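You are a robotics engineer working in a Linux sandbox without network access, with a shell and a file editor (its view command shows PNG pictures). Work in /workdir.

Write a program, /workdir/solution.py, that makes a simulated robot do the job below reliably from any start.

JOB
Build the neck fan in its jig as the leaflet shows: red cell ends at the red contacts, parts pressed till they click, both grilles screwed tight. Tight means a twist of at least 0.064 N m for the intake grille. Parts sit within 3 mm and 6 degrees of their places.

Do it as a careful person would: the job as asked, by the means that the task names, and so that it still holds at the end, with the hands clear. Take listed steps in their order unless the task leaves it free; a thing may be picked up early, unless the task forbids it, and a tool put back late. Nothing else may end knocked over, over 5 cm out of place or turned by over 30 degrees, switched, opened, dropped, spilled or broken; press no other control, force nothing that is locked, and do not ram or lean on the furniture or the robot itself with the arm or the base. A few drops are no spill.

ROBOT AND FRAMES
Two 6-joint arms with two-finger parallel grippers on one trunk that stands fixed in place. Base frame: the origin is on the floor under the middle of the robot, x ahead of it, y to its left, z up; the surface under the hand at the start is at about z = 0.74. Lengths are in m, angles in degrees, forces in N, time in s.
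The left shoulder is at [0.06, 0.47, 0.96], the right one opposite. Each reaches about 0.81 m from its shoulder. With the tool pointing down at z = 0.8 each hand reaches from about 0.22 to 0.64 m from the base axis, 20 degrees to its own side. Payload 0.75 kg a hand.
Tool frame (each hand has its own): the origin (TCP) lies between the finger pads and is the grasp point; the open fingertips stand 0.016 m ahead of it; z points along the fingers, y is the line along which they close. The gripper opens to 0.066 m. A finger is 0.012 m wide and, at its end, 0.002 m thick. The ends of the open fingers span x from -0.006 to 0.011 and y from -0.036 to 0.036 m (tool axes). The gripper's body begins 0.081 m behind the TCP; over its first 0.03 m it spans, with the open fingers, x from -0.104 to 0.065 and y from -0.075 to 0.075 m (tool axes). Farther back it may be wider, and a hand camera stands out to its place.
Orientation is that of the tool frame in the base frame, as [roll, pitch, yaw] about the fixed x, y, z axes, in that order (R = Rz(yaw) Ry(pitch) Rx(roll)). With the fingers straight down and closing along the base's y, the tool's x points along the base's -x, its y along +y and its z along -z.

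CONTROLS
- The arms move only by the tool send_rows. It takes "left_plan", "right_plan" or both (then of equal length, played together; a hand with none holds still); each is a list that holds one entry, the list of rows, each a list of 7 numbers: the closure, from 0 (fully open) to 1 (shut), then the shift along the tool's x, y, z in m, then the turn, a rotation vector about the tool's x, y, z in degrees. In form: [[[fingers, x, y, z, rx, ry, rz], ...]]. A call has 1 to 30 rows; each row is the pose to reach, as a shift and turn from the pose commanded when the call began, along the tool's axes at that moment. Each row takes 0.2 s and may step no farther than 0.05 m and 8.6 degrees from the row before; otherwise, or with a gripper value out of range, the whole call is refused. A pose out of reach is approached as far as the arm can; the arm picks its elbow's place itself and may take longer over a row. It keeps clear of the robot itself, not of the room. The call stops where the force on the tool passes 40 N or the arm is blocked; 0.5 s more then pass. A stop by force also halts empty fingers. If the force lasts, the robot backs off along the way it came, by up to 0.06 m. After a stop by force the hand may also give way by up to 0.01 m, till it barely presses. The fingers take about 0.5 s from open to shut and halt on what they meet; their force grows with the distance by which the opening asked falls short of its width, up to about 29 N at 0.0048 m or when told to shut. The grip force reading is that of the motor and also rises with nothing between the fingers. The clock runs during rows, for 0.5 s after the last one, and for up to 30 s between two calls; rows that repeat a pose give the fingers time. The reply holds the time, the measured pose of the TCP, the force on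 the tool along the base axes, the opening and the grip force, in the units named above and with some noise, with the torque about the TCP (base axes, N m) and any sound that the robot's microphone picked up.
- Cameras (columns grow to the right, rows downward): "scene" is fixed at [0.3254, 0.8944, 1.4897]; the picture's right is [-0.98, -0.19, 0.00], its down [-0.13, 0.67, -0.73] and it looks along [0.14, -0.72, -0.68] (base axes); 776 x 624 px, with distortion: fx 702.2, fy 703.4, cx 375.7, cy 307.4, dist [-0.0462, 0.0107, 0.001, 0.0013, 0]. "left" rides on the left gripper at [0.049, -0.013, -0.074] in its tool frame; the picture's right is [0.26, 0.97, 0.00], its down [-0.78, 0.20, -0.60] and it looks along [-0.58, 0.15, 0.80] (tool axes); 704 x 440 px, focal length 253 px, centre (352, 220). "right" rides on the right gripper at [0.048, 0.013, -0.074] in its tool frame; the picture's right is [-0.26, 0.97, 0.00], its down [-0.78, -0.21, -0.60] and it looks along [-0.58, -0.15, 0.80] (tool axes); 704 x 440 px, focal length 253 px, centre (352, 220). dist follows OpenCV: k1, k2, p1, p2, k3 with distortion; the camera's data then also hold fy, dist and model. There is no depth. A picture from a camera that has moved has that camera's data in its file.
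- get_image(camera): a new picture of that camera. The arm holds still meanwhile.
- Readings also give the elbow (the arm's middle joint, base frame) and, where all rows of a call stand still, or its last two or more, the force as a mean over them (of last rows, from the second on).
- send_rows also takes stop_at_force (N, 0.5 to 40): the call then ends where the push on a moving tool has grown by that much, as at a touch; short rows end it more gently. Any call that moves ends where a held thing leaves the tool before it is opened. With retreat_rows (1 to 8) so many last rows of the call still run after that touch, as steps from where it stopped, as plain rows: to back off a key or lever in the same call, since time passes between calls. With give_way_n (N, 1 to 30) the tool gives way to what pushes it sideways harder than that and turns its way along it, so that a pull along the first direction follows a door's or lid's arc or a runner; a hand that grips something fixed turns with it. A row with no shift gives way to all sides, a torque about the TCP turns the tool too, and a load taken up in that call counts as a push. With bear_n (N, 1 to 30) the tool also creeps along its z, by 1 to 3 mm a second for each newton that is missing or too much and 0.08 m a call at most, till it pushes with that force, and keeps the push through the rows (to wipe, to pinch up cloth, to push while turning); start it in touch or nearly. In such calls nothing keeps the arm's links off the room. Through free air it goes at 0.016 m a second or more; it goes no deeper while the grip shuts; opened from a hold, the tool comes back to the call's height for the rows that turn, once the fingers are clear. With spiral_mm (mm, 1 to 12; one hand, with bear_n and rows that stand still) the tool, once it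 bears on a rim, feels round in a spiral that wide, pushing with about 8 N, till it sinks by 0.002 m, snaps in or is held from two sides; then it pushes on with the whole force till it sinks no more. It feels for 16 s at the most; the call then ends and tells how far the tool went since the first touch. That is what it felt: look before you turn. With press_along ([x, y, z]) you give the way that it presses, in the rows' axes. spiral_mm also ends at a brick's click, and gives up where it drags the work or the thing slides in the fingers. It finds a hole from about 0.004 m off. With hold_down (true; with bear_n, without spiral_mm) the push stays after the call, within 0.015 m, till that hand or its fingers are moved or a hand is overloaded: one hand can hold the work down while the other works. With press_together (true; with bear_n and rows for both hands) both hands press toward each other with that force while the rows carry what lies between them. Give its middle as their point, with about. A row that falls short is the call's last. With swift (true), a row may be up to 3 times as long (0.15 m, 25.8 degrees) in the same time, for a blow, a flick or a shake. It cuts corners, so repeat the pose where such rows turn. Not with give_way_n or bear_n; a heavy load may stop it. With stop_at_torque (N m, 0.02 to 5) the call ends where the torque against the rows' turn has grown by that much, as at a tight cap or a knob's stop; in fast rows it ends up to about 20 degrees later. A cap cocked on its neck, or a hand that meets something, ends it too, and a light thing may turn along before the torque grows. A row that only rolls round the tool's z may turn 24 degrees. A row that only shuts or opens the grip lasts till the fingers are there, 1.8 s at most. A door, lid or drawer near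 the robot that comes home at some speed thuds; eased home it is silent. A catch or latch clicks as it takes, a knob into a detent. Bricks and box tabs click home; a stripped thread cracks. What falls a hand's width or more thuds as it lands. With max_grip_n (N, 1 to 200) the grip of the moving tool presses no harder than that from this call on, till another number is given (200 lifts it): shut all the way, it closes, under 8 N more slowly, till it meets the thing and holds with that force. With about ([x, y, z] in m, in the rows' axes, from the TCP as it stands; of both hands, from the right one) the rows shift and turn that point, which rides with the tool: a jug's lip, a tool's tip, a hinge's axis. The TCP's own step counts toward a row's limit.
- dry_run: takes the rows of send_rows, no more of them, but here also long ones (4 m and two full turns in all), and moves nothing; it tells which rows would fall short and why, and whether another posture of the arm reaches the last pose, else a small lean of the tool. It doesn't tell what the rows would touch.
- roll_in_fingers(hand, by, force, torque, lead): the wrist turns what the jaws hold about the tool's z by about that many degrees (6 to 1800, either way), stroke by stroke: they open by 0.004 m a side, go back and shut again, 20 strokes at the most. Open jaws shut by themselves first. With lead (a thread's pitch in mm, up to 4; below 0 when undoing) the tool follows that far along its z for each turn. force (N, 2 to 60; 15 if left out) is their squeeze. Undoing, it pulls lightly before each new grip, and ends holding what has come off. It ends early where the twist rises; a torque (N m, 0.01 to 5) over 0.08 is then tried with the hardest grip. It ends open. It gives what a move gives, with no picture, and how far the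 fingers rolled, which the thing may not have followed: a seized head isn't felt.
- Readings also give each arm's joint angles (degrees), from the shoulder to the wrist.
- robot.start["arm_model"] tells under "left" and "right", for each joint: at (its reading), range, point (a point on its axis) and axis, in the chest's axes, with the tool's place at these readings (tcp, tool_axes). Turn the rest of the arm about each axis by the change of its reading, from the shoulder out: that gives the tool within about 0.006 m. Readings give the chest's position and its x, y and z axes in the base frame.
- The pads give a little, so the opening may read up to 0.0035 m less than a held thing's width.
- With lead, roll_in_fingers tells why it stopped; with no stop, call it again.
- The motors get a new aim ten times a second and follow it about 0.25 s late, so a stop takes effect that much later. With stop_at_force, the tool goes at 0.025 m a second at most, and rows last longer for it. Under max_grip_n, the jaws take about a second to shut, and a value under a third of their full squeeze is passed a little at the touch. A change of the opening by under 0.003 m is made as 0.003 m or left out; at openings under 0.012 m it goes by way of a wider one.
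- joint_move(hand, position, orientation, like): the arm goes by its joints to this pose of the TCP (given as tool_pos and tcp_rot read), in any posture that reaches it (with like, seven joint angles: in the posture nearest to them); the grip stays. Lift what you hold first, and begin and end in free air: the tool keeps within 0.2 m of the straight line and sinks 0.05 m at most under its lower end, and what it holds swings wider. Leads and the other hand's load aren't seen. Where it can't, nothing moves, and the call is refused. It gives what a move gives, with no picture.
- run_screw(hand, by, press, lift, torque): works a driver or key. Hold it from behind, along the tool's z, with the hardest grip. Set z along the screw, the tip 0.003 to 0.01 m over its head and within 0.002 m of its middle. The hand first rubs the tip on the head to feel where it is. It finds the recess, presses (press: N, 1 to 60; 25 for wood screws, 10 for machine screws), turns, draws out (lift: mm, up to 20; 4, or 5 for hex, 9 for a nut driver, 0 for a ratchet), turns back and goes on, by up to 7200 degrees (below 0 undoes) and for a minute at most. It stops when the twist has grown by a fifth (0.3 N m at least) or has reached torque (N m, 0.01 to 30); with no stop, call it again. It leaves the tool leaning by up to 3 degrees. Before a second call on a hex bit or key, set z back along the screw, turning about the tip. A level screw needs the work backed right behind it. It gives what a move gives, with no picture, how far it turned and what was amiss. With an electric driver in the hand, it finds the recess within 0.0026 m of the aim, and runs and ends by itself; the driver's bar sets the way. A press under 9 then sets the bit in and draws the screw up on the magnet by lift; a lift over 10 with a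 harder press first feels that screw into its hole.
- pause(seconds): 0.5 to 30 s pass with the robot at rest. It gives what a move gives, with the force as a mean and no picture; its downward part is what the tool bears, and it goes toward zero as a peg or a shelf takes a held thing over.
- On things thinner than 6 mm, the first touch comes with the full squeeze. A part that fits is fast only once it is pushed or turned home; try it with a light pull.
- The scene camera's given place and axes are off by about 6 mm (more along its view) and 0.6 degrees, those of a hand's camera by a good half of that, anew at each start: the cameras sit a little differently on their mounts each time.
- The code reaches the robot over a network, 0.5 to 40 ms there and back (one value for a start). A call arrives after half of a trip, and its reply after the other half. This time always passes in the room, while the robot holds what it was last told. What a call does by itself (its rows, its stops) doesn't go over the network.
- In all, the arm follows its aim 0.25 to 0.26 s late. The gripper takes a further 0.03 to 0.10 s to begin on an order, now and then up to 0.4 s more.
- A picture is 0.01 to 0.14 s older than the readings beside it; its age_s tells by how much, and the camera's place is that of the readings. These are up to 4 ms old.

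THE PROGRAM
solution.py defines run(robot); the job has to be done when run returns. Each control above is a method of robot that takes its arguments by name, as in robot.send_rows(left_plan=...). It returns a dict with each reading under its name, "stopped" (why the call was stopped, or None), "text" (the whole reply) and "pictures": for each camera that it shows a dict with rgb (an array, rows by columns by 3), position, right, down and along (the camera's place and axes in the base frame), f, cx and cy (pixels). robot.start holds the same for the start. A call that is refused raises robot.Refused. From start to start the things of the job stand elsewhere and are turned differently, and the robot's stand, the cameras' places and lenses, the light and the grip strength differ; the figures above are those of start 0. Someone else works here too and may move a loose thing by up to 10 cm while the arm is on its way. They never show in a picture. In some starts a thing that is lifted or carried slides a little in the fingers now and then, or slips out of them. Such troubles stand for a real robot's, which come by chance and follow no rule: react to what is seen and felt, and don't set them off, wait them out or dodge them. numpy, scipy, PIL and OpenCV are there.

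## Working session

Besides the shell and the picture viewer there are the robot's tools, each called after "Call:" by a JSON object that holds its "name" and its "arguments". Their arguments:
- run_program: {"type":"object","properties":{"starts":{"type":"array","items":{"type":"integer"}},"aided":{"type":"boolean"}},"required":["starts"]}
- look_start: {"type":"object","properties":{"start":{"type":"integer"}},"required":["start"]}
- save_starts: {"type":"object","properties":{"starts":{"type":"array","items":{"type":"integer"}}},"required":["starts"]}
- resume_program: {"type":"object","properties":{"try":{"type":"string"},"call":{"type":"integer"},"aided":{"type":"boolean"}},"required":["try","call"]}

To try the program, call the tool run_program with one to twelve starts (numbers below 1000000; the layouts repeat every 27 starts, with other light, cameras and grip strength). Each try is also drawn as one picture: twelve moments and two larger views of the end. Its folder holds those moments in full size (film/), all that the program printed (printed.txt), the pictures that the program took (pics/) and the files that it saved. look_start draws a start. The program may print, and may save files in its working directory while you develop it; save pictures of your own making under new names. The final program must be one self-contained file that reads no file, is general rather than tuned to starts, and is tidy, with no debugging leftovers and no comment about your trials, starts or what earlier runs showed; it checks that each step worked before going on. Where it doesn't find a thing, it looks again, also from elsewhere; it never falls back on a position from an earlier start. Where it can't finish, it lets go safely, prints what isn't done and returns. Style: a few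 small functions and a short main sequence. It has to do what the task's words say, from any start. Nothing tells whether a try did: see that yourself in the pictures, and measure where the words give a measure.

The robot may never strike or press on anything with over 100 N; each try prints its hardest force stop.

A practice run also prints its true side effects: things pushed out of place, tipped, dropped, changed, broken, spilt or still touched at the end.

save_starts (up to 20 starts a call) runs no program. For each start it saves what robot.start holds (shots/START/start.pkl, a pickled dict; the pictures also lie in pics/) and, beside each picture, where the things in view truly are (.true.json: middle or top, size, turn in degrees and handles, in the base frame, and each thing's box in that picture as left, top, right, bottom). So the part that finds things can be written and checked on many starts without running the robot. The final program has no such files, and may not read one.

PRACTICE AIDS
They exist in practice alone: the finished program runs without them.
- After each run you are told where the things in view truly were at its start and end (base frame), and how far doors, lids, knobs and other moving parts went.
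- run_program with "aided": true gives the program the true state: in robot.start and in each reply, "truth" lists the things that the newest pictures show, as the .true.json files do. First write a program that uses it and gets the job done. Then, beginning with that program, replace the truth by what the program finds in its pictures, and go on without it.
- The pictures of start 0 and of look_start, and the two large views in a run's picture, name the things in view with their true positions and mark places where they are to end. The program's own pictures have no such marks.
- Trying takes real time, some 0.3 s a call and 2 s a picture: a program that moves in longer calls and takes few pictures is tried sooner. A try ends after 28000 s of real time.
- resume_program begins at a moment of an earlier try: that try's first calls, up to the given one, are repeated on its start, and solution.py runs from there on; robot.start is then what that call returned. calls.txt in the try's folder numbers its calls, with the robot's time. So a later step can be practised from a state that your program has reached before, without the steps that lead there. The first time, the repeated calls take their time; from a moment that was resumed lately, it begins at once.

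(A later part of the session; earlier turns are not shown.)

View /workdir/v/a.png

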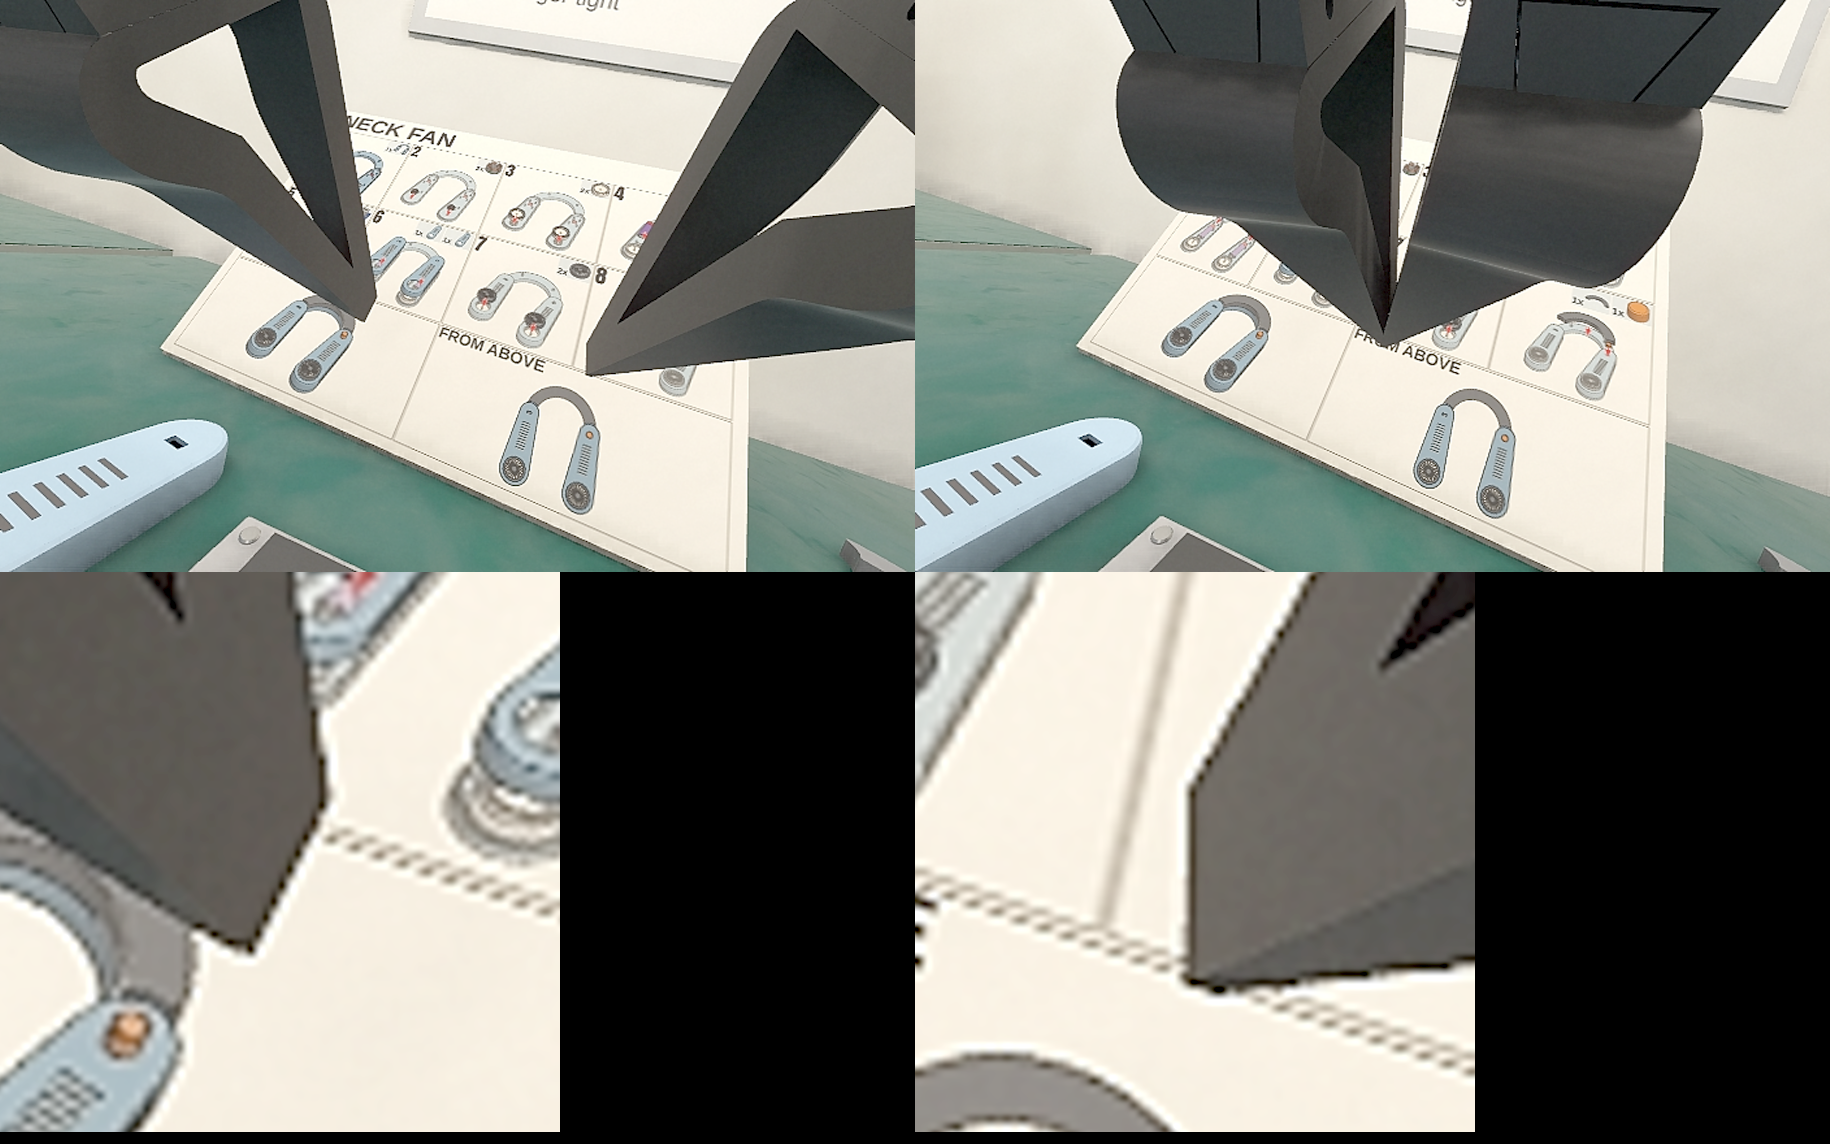

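```bash
cd /workdir; ls; ls dev runs; cat dev/base.py; cat dev/geo.py
```

```text
dev
pics
runs
shots
solution.py
start0
tab.py
v
dev:
base.py
crop.py
f1.py
finger1.pkl
geo.py
kin.py
m1.py
m2.py
m3.py
m4.py
m5.py
m6.py
m7.py
mont.py
shell1.pkl
shell2.pkl
shell3.pkl
shell4.pkl
tools.py

runs:
003_start0
004_start8
005_start8
006_start17
007_start17
import numpy as np, cv2, pickle, time
from scipy.spatial.transform import Rotation as Rot
np.set_printoptions(precision=4, suppress=True, linewidth=170)
DOWN = np.diag([-1., 1., -1.])
def Rz(a): return Rot.from_euler('z', a, degrees=True).as_matrix()
def Ry(a): return Rot.from_euler('y', a, degrees=True).as_matrix()
def Rx(a): return Rot.from_euler('x', a, degrees=True).as_matrix()
def pose(R=np.eye(3), p=(0, 0, 0)):
    T = np.eye(4); T[:3, :3] = R; T[:3, 3] = p; return T
inv = np.linalg.inv
SIGN = {'left': -1, 'right': 1}
TOOL0 = np.array([[0, 0, 1.], [0, 1, 0], [-1, 0, 0]])
LT = 0.1997
def fk(side, q):
    s = SIGN[side]
    R = Rz(s * q[0]) @ Ry(q[1]); p = np.array([0.06, -0.47 * s, 0.96]) + R @ [0.06, 0, 0.3]
    R = R @ Ry(q[2] - 90); p = p + R @ [0.3, 0, 0]
    R = R @ Rx(s * q[3]) @ Ry(q[4]) @ Rx(s * q[5])
    return pose(R @ TOOL0, p + R @ [LT, 0, 0])
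def ik(side, T):
    s = SIGN[side]
    w = T[:3, 3] - LT * T[:3, 2] - [0.06, -0.47 * s, 0.96]
    az = np.degrees(np.arctan2(w[1], w[0])); d = np.linalg.norm(w); a = np.hypot(0.06, 0.3); b = 0.3
    c = (d * d - a * a - b * b) / (2 * a * b)
    if abs(c) > 1: return None
    e = np.arccos(c); off = np.degrees(np.arctan2(0.06, 0.3))
    q2 = np.degrees(np.arctan2(np.hypot(w[0], w[1]), w[2]) - np.arctan2(b * np.sin(e), a + b * np.cos(e))) - off
    q3 = np.degrees(e) + off
    M = (Rz(az) @ Ry(q2 + q3 - 90)).T @ T[:3, :3] @ TOOL0.T
    q4, q5, q6 = Rot.from_matrix(M).as_euler('XYX', degrees=True)
    return np.array([s * az, q2, q3, s * q4, q5, s * q6])
LOG = []
class Arm:
    def __init__(s, robot, side):
        s.robot, s.side = robot, side
        s.note(robot.start)
        s.C, s.g = s.T.copy(), 0.
    def note(s, r):
        s.r = r
        s.T = pose(Rot.from_euler('xyz', r[s.side + '_tcp_rot'], degrees=True).as_matrix(), r[s.side + '_tool_pos'])
        s.f = np.array(r[s.side + '_force'])
        s.w = r[s.side + '_gripper_width']
        s.qr = np.array(r[s.side + '_joint angles'])[[0, 1, 3, 4, 5, 6]]
        s.q = ik(s.side, s.T)
    def rows(s, Ts, g=None, **kw):
        g = s.g if g is None else g
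        rows = []
        for T in Ts:
            D = inv(s.C) @ T
            rows.append([float(x) for x in (g, *D[:3, 3], *Rot.from_matrix(D[:3, :3]).as_rotvec(degrees=True))])
        r = s.robot.send_rows(**{s.side + '_plan': [rows]}, **kw)
        s.note(r); s.C, s.g = Ts[-1].copy(), g
        if r['stopped']: print('STOP', r['stopped']); s.C = s.T.copy()
        LOG.append(dict(kind='move', side=s.side, C=s.C.copy(), T=s.T.copy(), qr=s.qr, f=s.f, t=r['t'], text=r['text']))
        return r
    def go(s, T, g=None, step=0.04, hold=0, **kw):
        d = T[:3, 3] - s.C[:3, 3]
        rv = Rot.from_matrix(T[:3, :3] @ s.C[:3, :3].T).as_rotvec()
        n = int(max(1, np.ceil(np.linalg.norm(d) / step), np.ceil(np.degrees(np.linalg.norm(rv)) / 8)))
        Ts = [pose(Rot.from_rotvec(rv * k / n).as_matrix() @ s.C[:3, :3], s.C[:3, 3] + d * k / n) for k in range(1, n + 1)]
        for X in Ts:
            q = ik(s.side, X)
            if q is None or q[2] < 18: print('unreachable', X[:3, 3]); return None
        return s.rows(Ts + [T] * hold, g, **kw)
    def pause(s, t):
        r = s.robot.pause(seconds=t); s.note(r)
        LOG.append(dict(kind='pause', side=s.side, C=s.C.copy(), T=s.T.copy(), qr=s.qr, f=s.f, t=r['t'], text=r['text']))
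    def look(s, tag=''):
        r = s.robot.get_image(camera=s.side); p = r['pictures'][s.side]
        LOG.append(dict(kind='pic', side=s.side, C=s.C.copy(), T=s.T.copy(), qr=s.qr, w=s.w, pic=p, tag=tag, truth=r.get('truth')))
        return p
    def rep(s, tag=''):
        print(tag, 't %.1f' % s.r['t'], 'err mm', np.round((s.T - s.C)[:3, 3] * 1000, 1), 'qerr', np.round(s.q - ik(s.side, s.C), 2), 'f', s.f, 'w', s.w)
def save(): pickle.dump(LOG, open('log.pkl', 'wb'))
def cam_pose(p): return pose(np.c_[p['right'], p['down'], p['along']], p['position'])
def view(arm, target, yaw, tilt, dist, px=(352, 120)):
    X = inv(pose(Rot.from_euler('xyz', arm.robot.start[arm.side + '_tcp_rot'], degrees=True).as_matrix(), arm.robot.start[arm.side + '_tool_pos'])) @ cam_pose(arm.robot.start['pictures'][arm.side])
    R = Rz(yaw) @ Ry(-tilt) @ DOWN
    ray = np.array([(px[0] - 352) / 253, (px[1] - 220) / 253, 1]); ray /= np.linalg.norm(ray)
    return pose(R, np.array(target) - R @ (X[:3, 3] + X[:3, :3] @ ray * dist))
def goj(arm, T, **kw):
    q0, q1 = ik(arm.side, arm.C), ik(arm.side, T)
    if q1 is None or q1[2] < 18 or abs(q1[5]) > 172 or q1[4] > 124: print('unreachable', T[:3, 3]); return None
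    n = 1
    while True:
        Ts = [fk(arm.side, q0 + (q1 - q0) * k / n) for k in range(n + 1)]
        if all(np.linalg.norm(a[:3, 3] - b[:3, 3]) < 0.04 and Rot.from_matrix(a[:3, :3].T @ b[:3, :3]).magnitude() < 0.14 for a, b in zip(Ts, Ts[1:])): break
        n += 1
    Ts = Ts[1:] + [Ts[-1]] * 2
    while Ts:
        r = arm.rows(Ts[:20], **kw); Ts = Ts[20:]
    return r
import numpy as np, cv2
from scipy.spatial.transform import Rotation as Rot
inv, norm = np.linalg.inv, np.linalg.norm
def Rx(a): return Rot.from_euler('x', a, degrees=True).as_matrix()
def Ry(a): return Rot.from_euler('y', a, degrees=True).as_matrix()
def Rz(a): return Rot.from_euler('z', a, degrees=True).as_matrix()
def pose(R=np.eye(3), p=(0, 0, 0)):
    T = np.eye(4); T[:3, :3], T[:3, 3] = R, p
    return T
def shift(x=0, y=0, z=0): return pose(p=(x, y, z))
def apply(T, P): return np.asarray(P) @ T[:3, :3].T + T[:3, 3]
def unit(v): return v / (norm(v, axis=-1, keepdims=True) + 1e-12)
def to_twist(T): return np.r_[T[:3, 3], Rot.from_matrix(T[:3, :3]).as_rotvec(degrees=True)]
def from_twist(v): return pose(Rot.from_rotvec(v[3:], degrees=True).as_matrix(), v[:3])

class Shape:
    """Coloured triangles, and the edges between them that a picture may show."""
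    def __init__(self, faces, colours, edges, sides, kinds):
        self.faces, self.colours, self.edges, self.sides, self.kinds = faces, colours, edges, sides, kinds
    def __add__(self, other):
        return Shape(*(np.concatenate(pair) for pair in zip(vars(self).values(), vars(other).values())))
    def __radd__(self, zero): return self
    def at(self, T):
        return Shape(apply(T, self.faces), self.colours, apply(T, self.edges), self.sides @ T[:3, :3].T, self.kinds)
    def blank(self):
        return Shape(self.faces, self.colours, self.edges[:0], self.sides[:0], self.kinds[:0])

def loft(rings, colour):
    """The skin over a row of closed rings; colour is one for all or one for each band."""
    A = np.asarray(rings, float); B = np.roll(A, -1, 1); m, n = A.shape[:2]
    colour = np.broadcast_to(np.asarray(colour, float).reshape(-1, 1, 3), (m - 1, n, 3))
    normal = unit(np.cross(B[1:] - A[:-1], A[1:] - B[:-1]))
    faces = np.concatenate([np.stack([A[:-1], B[:-1], B[1:]], 2), np.stack([A[:-1], B[1:], A[1:]], 2)]).reshape(-1, 3, 3)
    padded = np.concatenate([-normal[:1], normal, -normal[-1:]])
    edges = np.concatenate([np.stack([A, B], 2), np.stack([A[:-1], A[1:]], 2)]).reshape(-1, 2, 3)
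    sides = np.concatenate([np.stack([padded[:-1], padded[1:]], 2), np.stack([np.roll(normal, 1, 1), normal], 2)]).reshape(-1, 2, 3)
    sharp = (sides[:, 0] * sides[:, 1]).sum(1) < 0.75
    sharp[n:(m - 1) * n] |= (colour[1:] != colour[:-1]).any(2).ravel()
    solid = norm(np.cross(faces[:, 1] - faces[:, 0], faces[:, 2] - faces[:, 0]), axis=1) > 1e-6
    real = norm(edges[:, 1] - edges[:, 0], axis=1) > 1e-6
    return Shape(faces[solid], np.concatenate([colour, colour]).reshape(-1, 3)[solid], edges[real], sides[real], sharp[real])

def ring(xy, z): return np.c_[xy, np.broadcast_to(z, len(xy))]
def arc(r, a0=0, a1=360, n=24, x=0, y=0, end=False):
    a = np.radians(np.linspace(a0, a1, n, endpoint=end))
    return np.c_[x + r * np.cos(a), y + r * np.sin(a)]
def lathe(profile, colour, x=0, y=0, n=24): return loft([ring(arc(r, n=n, x=x, y=y), z) for r, z in profile], colour)
def box(x, y, dx, dy, z0, z1, colour):
    corners = np.array([[1, -1], [1, 1], [-1, 1], [-1, -1]]) * [dx / 2, dy / 2]
    top = ring(corners + [x, y], z1)
    S = loft([ring(corners * 0 + [x, y], z0), ring(corners + [x, y], z0), top, ring(corners * 0 + [x, y], z1)], colour)
    return S

class View:
    def __init__(self, rgb, f, cx, cy):
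        self.rgb, self.f, self.c = rgb.astype(np.float32), f, np.array([cx, cy]) - 0.5
        self.size = np.array(rgb.shape[1::-1])
    def project(self, P): return P[..., :2] / P[..., 2:] * self.f + self.c
    def rays(self, uv): return np.concatenate([(uv - self.c) / self.f, np.ones_like(uv[..., :1])], -1)

def cast(scene, rays, ground=(40, 95, 75), up=None):
    """Depth and shaded colour of what the rays from the origin meet first."""
    A, B, C = scene.faces.transpose(1, 0, 2)
    volume = (A * np.cross(B, C)).sum(1)
    front = np.flatnonzero((volume < 0) & (scene.faces[:, :, 2].max(1) > 0))
    A, B, C, volume = A[front], B[front], C[front], volume[front].astype(np.float32)
    walls = [np.cross(P, Q).T.astype(np.float32) for P, Q in ((A, B), (B, C), (C, A))]
    shade = 0.62 + 0.38 * np.clip(unit(np.cross(B - A, C - A)) @ up, -0.3, 1)
    paint = np.r_[scene.colours[front] * shade[:, None], [ground]]
    depth, face = np.full(len(rays), np.inf), np.full(len(rays), -1)
    for k in range(0, len(rays), 512):
        a, b, c = (rays[k:k + 512].astype(np.float32) @ W for W in walls)
        i, j = np.nonzero(np.maximum(np.maximum(a, b), c) <= 0)
        t = volume[j] / (a[i, j] + b[i, j] + c[i, j] - 1e-12)
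        order = np.argsort(-t)
        depth[k + i[order]], face[k + i[order]] = t[order], j[order]
    return depth, paint[face]

def outline(view, shape, T, others, up, count=700, gap=2.0, ground=(40, 95, 75)):
    """Points on the visible edges of the shape: (edge, share), pixels, normals, expected contrast."""
    S = shape.at(T)
    facing = (S.sides * S.edges[:, :1]).sum(2) < 0
    live = np.flatnonzero(np.where(S.kinds, facing.any(1), facing[:, 0] != facing[:, 1]) & (S.edges[:, :, 2].max(1) > 15))
    length3 = norm(S.edges[live, 1] - S.edges[live, 0], axis=1)
    length = length3 * view.f / np.maximum(norm(S.edges[live].mean(1), axis=1), 30)
    total = np.cumsum(length)
    marks = np.arange(0.5, total[-1], max(gap, total[-1] / count))
    k = np.searchsorted(total, marks)
    edge, share = live[k], (total[k] - marks) / length[k]
    a, b = S.edges[edge, 0], S.edges[edge, 1]
    P = a + (b - a) * share[:, None]
    uv = view.project(P)
    n = unit((view.project(P + 0.01 * unit(b - a)) - uv)[:, ::-1] * [1, -1])
    ok = (P[:, 2] > 15) & (uv > 3).all(1) & (uv < view.size - 4).all(1)
    edge, share, P, uv, n = edge[ok], share[ok], P[ok], uv[ok], n[ok]
    scene = sum([S] + others)
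    depth, paint = cast(scene, view.rays(np.r_[uv, uv + n, uv - n]), ground, up)
    depth, paint = depth.reshape(3, -1), paint.reshape(3, -1, 3)
    contrast = paint[1] - paint[2]
    ok = (depth[0] > P[:, 2] - 0.4) & (depth[1:].min(0) > P[:, 2] - 6) & (norm(contrast, axis=1) > 25)
    return edge[ok], share[ok], uv[ok], n[ok], contrast[ok]

def steps(view, uv, n, contrast, reach):
    """Places and strengths of the colour steps along the normals that go the expected way."""
    s = np.arange(-reach - 1, reach + 1.1, 0.5)
    grid = uv[:, None] + s[None, :, None] * n[:, None]
    side = n[:, None, ::-1] * [1, -1]
    line = sum(cv2.remap(view.rgb, (grid + k * side).astype(np.float32), None, cv2.INTER_LINEAR, borderMode=cv2.BORDER_REPLICATE) for k in (-1, 0, 1)) / 3
    slope = line[:, 3:] - line[:, :-3]
    along = (slope * unit(contrast)[:, None]).sum(2)
    power = along - 0.5 * np.sqrt(np.maximum((slope ** 2).sum(2) - along ** 2, 0))
    a, b, c = power[:, :-2], power[:, 1:-1], power[:, 2:]
    peak = (b >= a) & (b > c) & (b > 6)
    where = s[2:-3] + 0.25 + np.where(peak, 0.25 * (c - a) / (2 * b - a - c + 1e-6), 0)
    strength = np.where(peak, b, 0)
    return where, strength / (strength.max(1, keepdims=True) + 25)

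def match(where, strength, at, sigma):
    w = strength ** 2 * np.exp(-0.5 * ((where - at[:, None]) / sigma) ** 2)
    total = w.sum(1) + 1e-9
    return (w * where).sum(1) / total - at, total / (total + 0.06)

def jacobian(view, T, P, n):
    Q = apply(T, P)
    g = np.c_[n, -(n * Q[:, :2]).sum(1) / Q[:, 2]] * view.f / Q[:, 2:] @ T[:3, :3]
    return np.c_[g, np.radians(np.cross(P, g))]

def fit(view, shape, T0, spread, others=(), up=None, reaches=(8, 3), start=None, count=700, ground=(40, 95, 75)):
    T = T0 if start is None else start
    prior = np.diag(1 / np.square(spread))
    for reach in reaches:
        edge, share, uv, n, contrast = outline(view, shape, T, list(others), T0[:3, 2] if up is None else up, count, ground=ground)
        if len(edge) < 8: return T, 0, prior, None
        P = shape.edges[edge, 0] + (shape.edges[edge, 1] - shape.edges[edge, 0]) * share[:, None]
        where, strength = steps(view, uv, n, contrast, reach)
        trust = np.minimum(norm(contrast, axis=1) / 120, 1)
        for sigma in np.geomspace(reach / 2, max(reach / 8, 0.6), 10):
            at = ((view.project(apply(T, P)) - uv) * n).sum(1)
            miss, w = match(where, strength, at, sigma)
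            J = jacobian(view, T, P, n)
            W = J.T * w * trust / sigma ** 2 * min(1, 150 / len(w))
            info = W @ J + prior
            T = T @ from_twist(np.linalg.solve(info, W @ miss - prior @ to_twist(inv(T0) @ T)))
    return T, (w * trust).sum() / trust.sum(), info, dict(edge=edge, share=share, uv=uv + at[:, None] * n, n=n, miss=miss, w=w, trust=trust, P=P)
```

```bash
cd /workdir; cat dev/kin.py; cat dev/tools.py; cat dev/f1.py; cat dev/m4.py; cat tab.py
```

```text
from geo import *
SIGN = {'left': -1, 'right': 1}
TOOL0 = np.array([[0, 0, 1.], [0, 1, 0], [-1, 0, 0]])
LT = 199.7
def chain(side, q):
    s = SIGN[side]
    F = [shift(60, -470 * s, 960) @ pose(Rz(s * q[0]))]
    F.append(F[-1] @ pose(Ry(q[1])))
    F.append(F[-1] @ pose(Ry(q[2] - 90), (60, 0, 300)))
    F.append(F[-1] @ pose(Rx(s * q[3]), (300, 0, 0)))
    F.append(F[-1] @ pose(Ry(q[4])))
    F.append(F[-1] @ pose(Rx(s * q[5])))
    F.append(F[-1] @ pose(TOOL0, (LT, 0, 0)))
    return F
def fk(side, q): return chain(side, q)[-1]
def ik(side, T):
    s = SIGN[side]
    w = T[:3, 3] - LT * T[:3, 2] - [60, -470 * s, 960]
    az = np.degrees(np.arctan2(w[1], w[0])); d = norm(w); a = np.hypot(60, 300); b = 300
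    c = (d * d - a * a - b * b) / (2 * a * b)
    if abs(c) > 1: return None
    e = np.arccos(c); off = np.degrees(np.arctan2(60, 300))
    q2 = np.degrees(np.arctan2(np.hypot(w[0], w[1]), w[2]) - np.arctan2(b * np.sin(e), a + b * np.cos(e))) - off
    q3 = np.degrees(e) + off
    M = (Rz(az) @ Ry(q2 + q3 - 90)).T @ T[:3, :3] @ TOOL0.T
    q4, q5, q6 = Rot.from_matrix(M).as_euler('XYX', degrees=True)
    return np.array([s * az, q2, q3, s * q4, q5, s * q6])
import pickle, sys
sys.path.insert(0,'/workdir/dev')
from geo import *
np.set_printoptions(precision=2, suppress=True, linewidth=170)
def load(path):
    out=[]
    for e in pickle.load(open(path,'rb')):
        if e['kind']=='pic':
            p=e['pic']; e['view']=View(p['rgb'],p['f'],p['cx'],p['cy'])
            R=np.c_[p['right'],p['down'],p['along']]; R=Rot.from_matrix(R).as_matrix()
            e['cam']=pose(R,np.array(p['position'])*1000)
            e['T']=e['T'].copy()
            if abs(e['T'][2,3])<5: e['T'][:3,3]*=1000
            out.append(e)
    return out
def draw(view, ds, sc=2, crop=None, rot=True, text=''):
    im=cv2.resize(view.rgb.astype(np.uint8),None,fx=sc,fy=sc,interpolation=cv2.INTER_CUBIC)
    for d in ds:
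        if d is None: continue
        for u,w in zip(d['uv'],d['w']):
            cv2.circle(im,tuple(np.round(((u+0.5)*sc-0.5)*16).astype(int)),14,(255,255,0) if w>0.5 else (255,0,255),-1,cv2.LINE_AA,4)
    if crop is not None:
        x,y,w,h=crop; x0=int(np.clip(x-w//2,0,view.size[0]-w)); y0=int(np.clip(y-h//2,0,view.size[1]-h))
        im=im[int(y0*sc):int((y0+h)*sc),int(x0*sc):int((x0+w)*sc)]
    if rot: im=im[::-1,::-1]
    im=np.ascontiguousarray(im)
    cv2.putText(im,text,(4,14),0,0.5,(255,255,255),1,cv2.LINE_AA)
    return im
def sheet(ims,cols,path='/workdir/v/a.png'):
    h=max(i.shape[0] for i in ims); w=max(i.shape[1] for i in ims)
    M=np.zeros((h*-(-len(ims)//cols),w*cols,3),np.uint8)
    for k,i in enumerate(ims): M[(k//cols)*h:(k//cols)*h+i.shape[0],(k%cols)*w:(k%cols)*w+i.shape[1]]=i
    cv2.imwrite(path,M[:,:,::-1])
def ortho(e,T,z,x0,x1,y0,y1,res):
    # top-down picture of plane z in the frame with T = cam<-frame; x up, y left
    X,Y=np.meshgrid(np.arange(x1,x0,-res),np.arange(y1,y0,-res),indexing='ij')
    uv=e['view'].project(apply(T,np.stack([X,Y,X*0+z],-1)))
    return cv2.remap(e['view'].rgb,uv.astype(np.float32),None,cv2.INTER_CUBIC).clip(0,255).astype(np.uint8)
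def bundle(views, Ts, build, P, free, iters=4, reach=3, masks=None, spread=None, T0s=None, others=None, psig=3.0, count=900, ground=(40,95,75), ups=None, verbose=True, fixed=False):
    """joint fit of the poses (cam<-body) and the shape's parameters"""
    P=dict(P); Ts=list(Ts); nf=len(free)
    for it in range(iters):
        S=build(P); dS=[]
        for k in free:
            S2=build({**P,k:P[k]+0.01}); assert S2.edges.shape==S.edges.shape,k
            dS.append((S2.edges-S.edges)/0.01)
        data=[]
        for i,(v,T) in enumerate(zip(views,Ts)):
            edge,share,uv,n,con=outline(v,S,T,others[i] if others else [],T[:3,2] if ups is None else ups[i],count,gap=1.0,ground=ground)
            if masks is not None and masks[i] is not None:
                ok=~masks[i][uv[:,1].round().astype(int),uv[:,0].round().astype(int)]
                edge,share,uv,n,con=edge[ok],share[ok],uv[ok],n[ok],con[ok]
            f=lambda E:E[edge,0]+(E[edge,1]-E[edge,0])*share[:,None]
            data.append((f(S.edges),np.array([f(d) for d in dS]).reshape(nf,len(edge),3),uv,n,*steps(v,uv,n,con,reach),np.minimum(norm(con,axis=1)/120,1)))
        dp=np.zeros(nf)
        for sigma in np.geomspace(reach/2,max(reach/8,0.6),6):
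            N=nf+6*len(views); H=np.zeros((N,N)); g=np.zeros(N); ds=[]
            H[:nf,:nf]=np.eye(nf)/psig**2; g[:nf]=-dp/psig**2
            for i,(v,T,(X,dX,uv,n,where,st,trust)) in enumerate(zip(views,Ts,data)):
                X=X+np.tensordot(dp,dX,1)
                at=((v.project(apply(T,X))-uv)*n).sum(1)
                miss,w=match(where,st,at,sigma)
                J=jacobian(v,T,X,n); J=np.c_[(dX*J[None,:,:3]).sum(2).T,J]
                idx=np.r_[np.arange(nf),nf+6*i+np.arange(6)]
                Wt=J.T*w*trust/sigma**2
                H[np.ix_(idx,idx)]+=Wt@J; g[idx]+=Wt@miss
                pr=1/np.square(spread if spread is not None else [50,50,50,10,10,10])
                ii=idx[nf:]; H[ii,ii]+=pr
                if T0s is not None: g[ii]-=pr*to_twist(inv(T0s[i])@T)
                ds.append(dict(uv=uv+at[:,None]*n,w=w,miss=miss,trust=trust))
            x=np.linalg.solve(H,g); dp+=x[:nf]
            Ts=[T@from_twist(x[nf+6*i:nf+6*i+6]) for i,T in enumerate(Ts)]
        for k,d in zip(free,dp): P[k]=P[k]+d
        if verbose:
            m=np.concatenate([d['miss'] for d in ds]); w=np.concatenate([d['w'] for d in ds])
            print(it,'inl %.2f rms %.3f'%(w.mean(),np.sqrt((w*m*m).sum()/w.sum())))
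    sd=np.sqrt(np.diag(inv(H)))[:nf]
    if verbose: print(' '.join('%s=%.2f(%.2f)'%(k,P[k],s) for k,s in zip(free,sd)))
    return P,Ts,ds
def finger_mask(E):
    M=np.array([e['view'].rgb for e in E]); g=M[...,1]-M[...,0]; 
    m=((np.percentile(M.mean(3),90,axis=0)<95)&(np.percentile(g,90,axis=0)<10)).astype(np.uint8); m[:120]=0
    m=cv2.morphologyEx(m,cv2.MORPH_OPEN,np.ones((3,3),np.uint8))
    m[260:,:150]=1; m[260:,550:]=1
    return cv2.dilate(m,np.ones((9,9),np.uint8))>0
def adjust(items, P, sig, iters=3, reach=4, count=500, verbose=True, P0=None, gap=1.0):
    """items: list of (view, fn(P)->(shape,T), others, up, ground, keys). sig: dict of prior sigma for the free params"""
    P=dict(P); keys=list(sig); P0=dict(P) if P0 is None else P0; s=np.array([sig[k] for k in keys])
    for it in range(iters):
        data=[]
        for view,fn,others,up,ground,use in items:
            S,T=fn(P)
            edge,share,uv,n,con=outline(view,S,T,others,up,count,gap=gap,ground=ground)
            def pts(P):
                S,T=fn(P); E=S.edges[edge]; return view.project(apply(T,E[:,0]+(E[:,1]-E[:,0])*share[:,None]))
            J=np.zeros((len(edge),len(keys))); u0=pts(P)
            for j,k in enumerate(keys):
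                if use(k): J[:,j]=((pts({**P,k:P[k]+0.01})-u0)*n).sum(1)/0.01
            data.append((J,uv,n,*steps(view,uv,n,con,reach),np.minimum(norm(con,axis=1)/120,1)))
        dp=np.zeros(len(keys)); off=np.array([P[k]-P0[k] for k in keys])
        for sigma in np.geomspace(reach/2,max(reach/8,0.6),8):
            H=np.diag(1/s**2); g=-(dp+off)/s**2; ds=[]
            for J,uv,n,where,st,trust in data:
                at=J@dp; miss,w=match(where,st,at,sigma); W=J.T*w*trust/sigma**2
                H=H+W@J; g=g+W@miss; ds.append(dict(uv=uv+at[:,None]*n,w=w,miss=miss))
            dp+=np.linalg.solve(H,g)
        for k,d in zip(keys,dp): P[k]+=d
    m=np.concatenate([d['miss'] for d in ds]); w=np.concatenate([d['w'] for d in ds]); sd=np.sqrt(np.diag(inv(H)))
    if verbose: print('inl %.2f rms %.3f'%(w.mean(),np.sqrt((w*m*m).sum()/w.sum())),' '.join('%s=%.2f(%.2f)'%(k,P[k],x) for k,x in zip(keys,sd) if '_' not in k))
    return P,ds
def tw(P,name): return from_twist(np.array([P[name+'_%d'%i] for i in range(6)]))
def addtw(P,sig,name,s):
    for i in range(6): P.setdefault(name+'_%d'%i,0.); sig[name+'_%d'%i]=s[i]
MOUNT={'left':pose(Rot.from_euler('xyz',[-36.63,0,75.17],degrees=True).as_matrix(),(48.5,-13,-74)),'right':pose(Rot.from_euler('xyz',[-36.63,0,104.83],degrees=True).as_matrix(),(48.5,13,-74))}
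from tools import *
import json
DARK=(45,43,42)
def fingers(P,w):
    out=0
    for s in (1,-1):
        rings=[]
        for z,a,b,t,t2 in ((-25,P['a1'],P['b1'],P['t1'],P['t1']),(P['zt'],P['a0'],P['b0'],P['t0'],P['t0'])):
            r=[(b,s*w/2,z),(b,s*(w/2+t),z),(a,s*(w/2+t2),z),(a,s*w/2,z)]
            rings.append(r[::s])
        rings.append([np.mean(rings[-1],0)]*4)
        out+=loft(rings,DARK)
    return out
if __name__=='__main__':
    E=load('/workdir/runs/007_start17/log.pkl')
    P=dict(a0=-3,b0=3,t0=1,zt=16,a1=-20,b1=13,t1=12,dw=0); sig={k:4 for k in P}; sig['dw']=1
    items=[]; 
    for side in('left','right'): addtw(P,sig,side,[2,2,2,.3,.3,.3])
    for e in E:
        if e['tag']=='finger' and e['w']>0.003:
            items.append((e['view'],lambda P,e=e:(fingers(P,e['w']*1000+P['dw']),inv(MOUNT[e['side']])@tw(P,e['side'])),[],np.array([0,0,-1.]),(150,150,150),lambda k:True))
    P0=dict(P)
    for reach in (30,16,8,4): P,ds=adjust(items,P,sig,2,reach,P0=P0)
    print([to_twist(tw(P,s)) for s in ('left','right')])
    pickle.dump(P,open('finger1.pkl','wb'))
    sheet([draw(items[i][0],[ds[i]],1.6,(352,260,380,240)) for i in (0,2,4,6,8,10)],3)
from m3 import *
def rect(x,dx,dy,z): return ring(np.array([[1,-1],[1,1],[-1,1],[-1,-1]])*[dx/2,dy/2]+[x,0],z)
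def jig(P):
    return loft([rect(P['px'],P['pdx'],P['pdy'],P['z0']),rect(P['px'],P['pdx'],P['pdy'],P['pz']),rect(P['px'],P['fdx'],P['fdy'],P['pz']),rect(P['px'],P['fdx'],P['fdy'],P['foam']),rect(P['px'],P['fdx']-12,P['fdy']-12,P['foam'])],[PLATE,PLATE,FOAM,FOAM])
build=lambda P:shell(P)+jig(P)
if __name__=='__main__':
    E=load('/workdir/runs/005_start8/log.pkl')
    mask=finger_mask(E[:32]); E=E[:20]
    P,Ts=pickle.load(open('shell2.pkl','rb'))
    keep=[i for i in range(20) if i!=7]
    views=[E[i]['view'] for i in keep]; masks=[mask]*19
    P.update(z0=0,cdx=4,cdy=3,shr=1.9,br=3.2,qr2=1.3,rt=2,st=2,rw=13,zf=12,c1=45,c2=90,cy=10.5,cz=21,rz=26,qz=17)
    fr=[k for k in P if k not in('Y','d0','L','z1')]
    P,Ts,ds=bundle(views,Ts,build,P,fr,iters=4,reach=5,masks=masks,count=3000,psig=1,ground=FOAM)
    P,Ts,ds=bundle(views,Ts,build,P,fr,iters=4,reach=3,masks=masks,count=3000,psig=1,ground=FOAM)
    print(np.array([d['w'].mean() for d in ds]))
    pickle.dump((P,Ts),open('shell3.pkl','wb'))
    sheet([draw(views[i],[ds[i]],3.6,c) for i,c in ((8,(370,95,170,170)),(8,(130,70,170,170)),(5,(90,70,170,170)),(7,(130,70,170,170)),(6,(370,130,170,170)),(6,(530,165,170,170)))],3)
    for f in (250,251.5,253,254.5,256):
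        for v in views: v.f=f
        P2,T2,ds=bundle(views,Ts,build,P,fr,iters=2,reach=3,masks=masks,count=1500,psig=1,ground=FOAM,verbose=False)
        m=np.concatenate([d['miss'] for d in ds]); w=np.concatenate([d['w'] for d in ds])
        print(f,'inl %.4f rms %.4f'%(w.mean(),np.sqrt((w*m*m).sum()/w.sum())))
import json,glob,pickle,collections
import numpy as np
D=collections.defaultdict(list)
for s in range(30):
    seen={}
    for c in ('scene','left','right'):
        for t in json.load(open(f'shots/{s}/pics/000_{c}.true.json'))['things']:
            seen[(t['name'],tuple(t['centre']))]=t
    st=pickle.load(open(f'shots/{s}/start.pkl','rb'))
    print(s,len(seen),st['left_tool_pos'],st['right_tool_pos'],st['chest position'],np.round(st['pictures']['scene']['position'],2),st['arm_model']['left']['point'][1], list(st['pictures']))
    for t in seen.values(): D[t['name']].append((s,t))
for n,L in D.items():
    print(n,L[0][1]['size'], set(k for _,t in L for k in t))
    print('  ',' | '.join(f"{s}:{t['centre'][0]:.2f},{t['centre'][1]:.2f},{t['centre'][2]:.3f},{t['yaw']:.0f},{t['tilt']}" for s,t in L))
```

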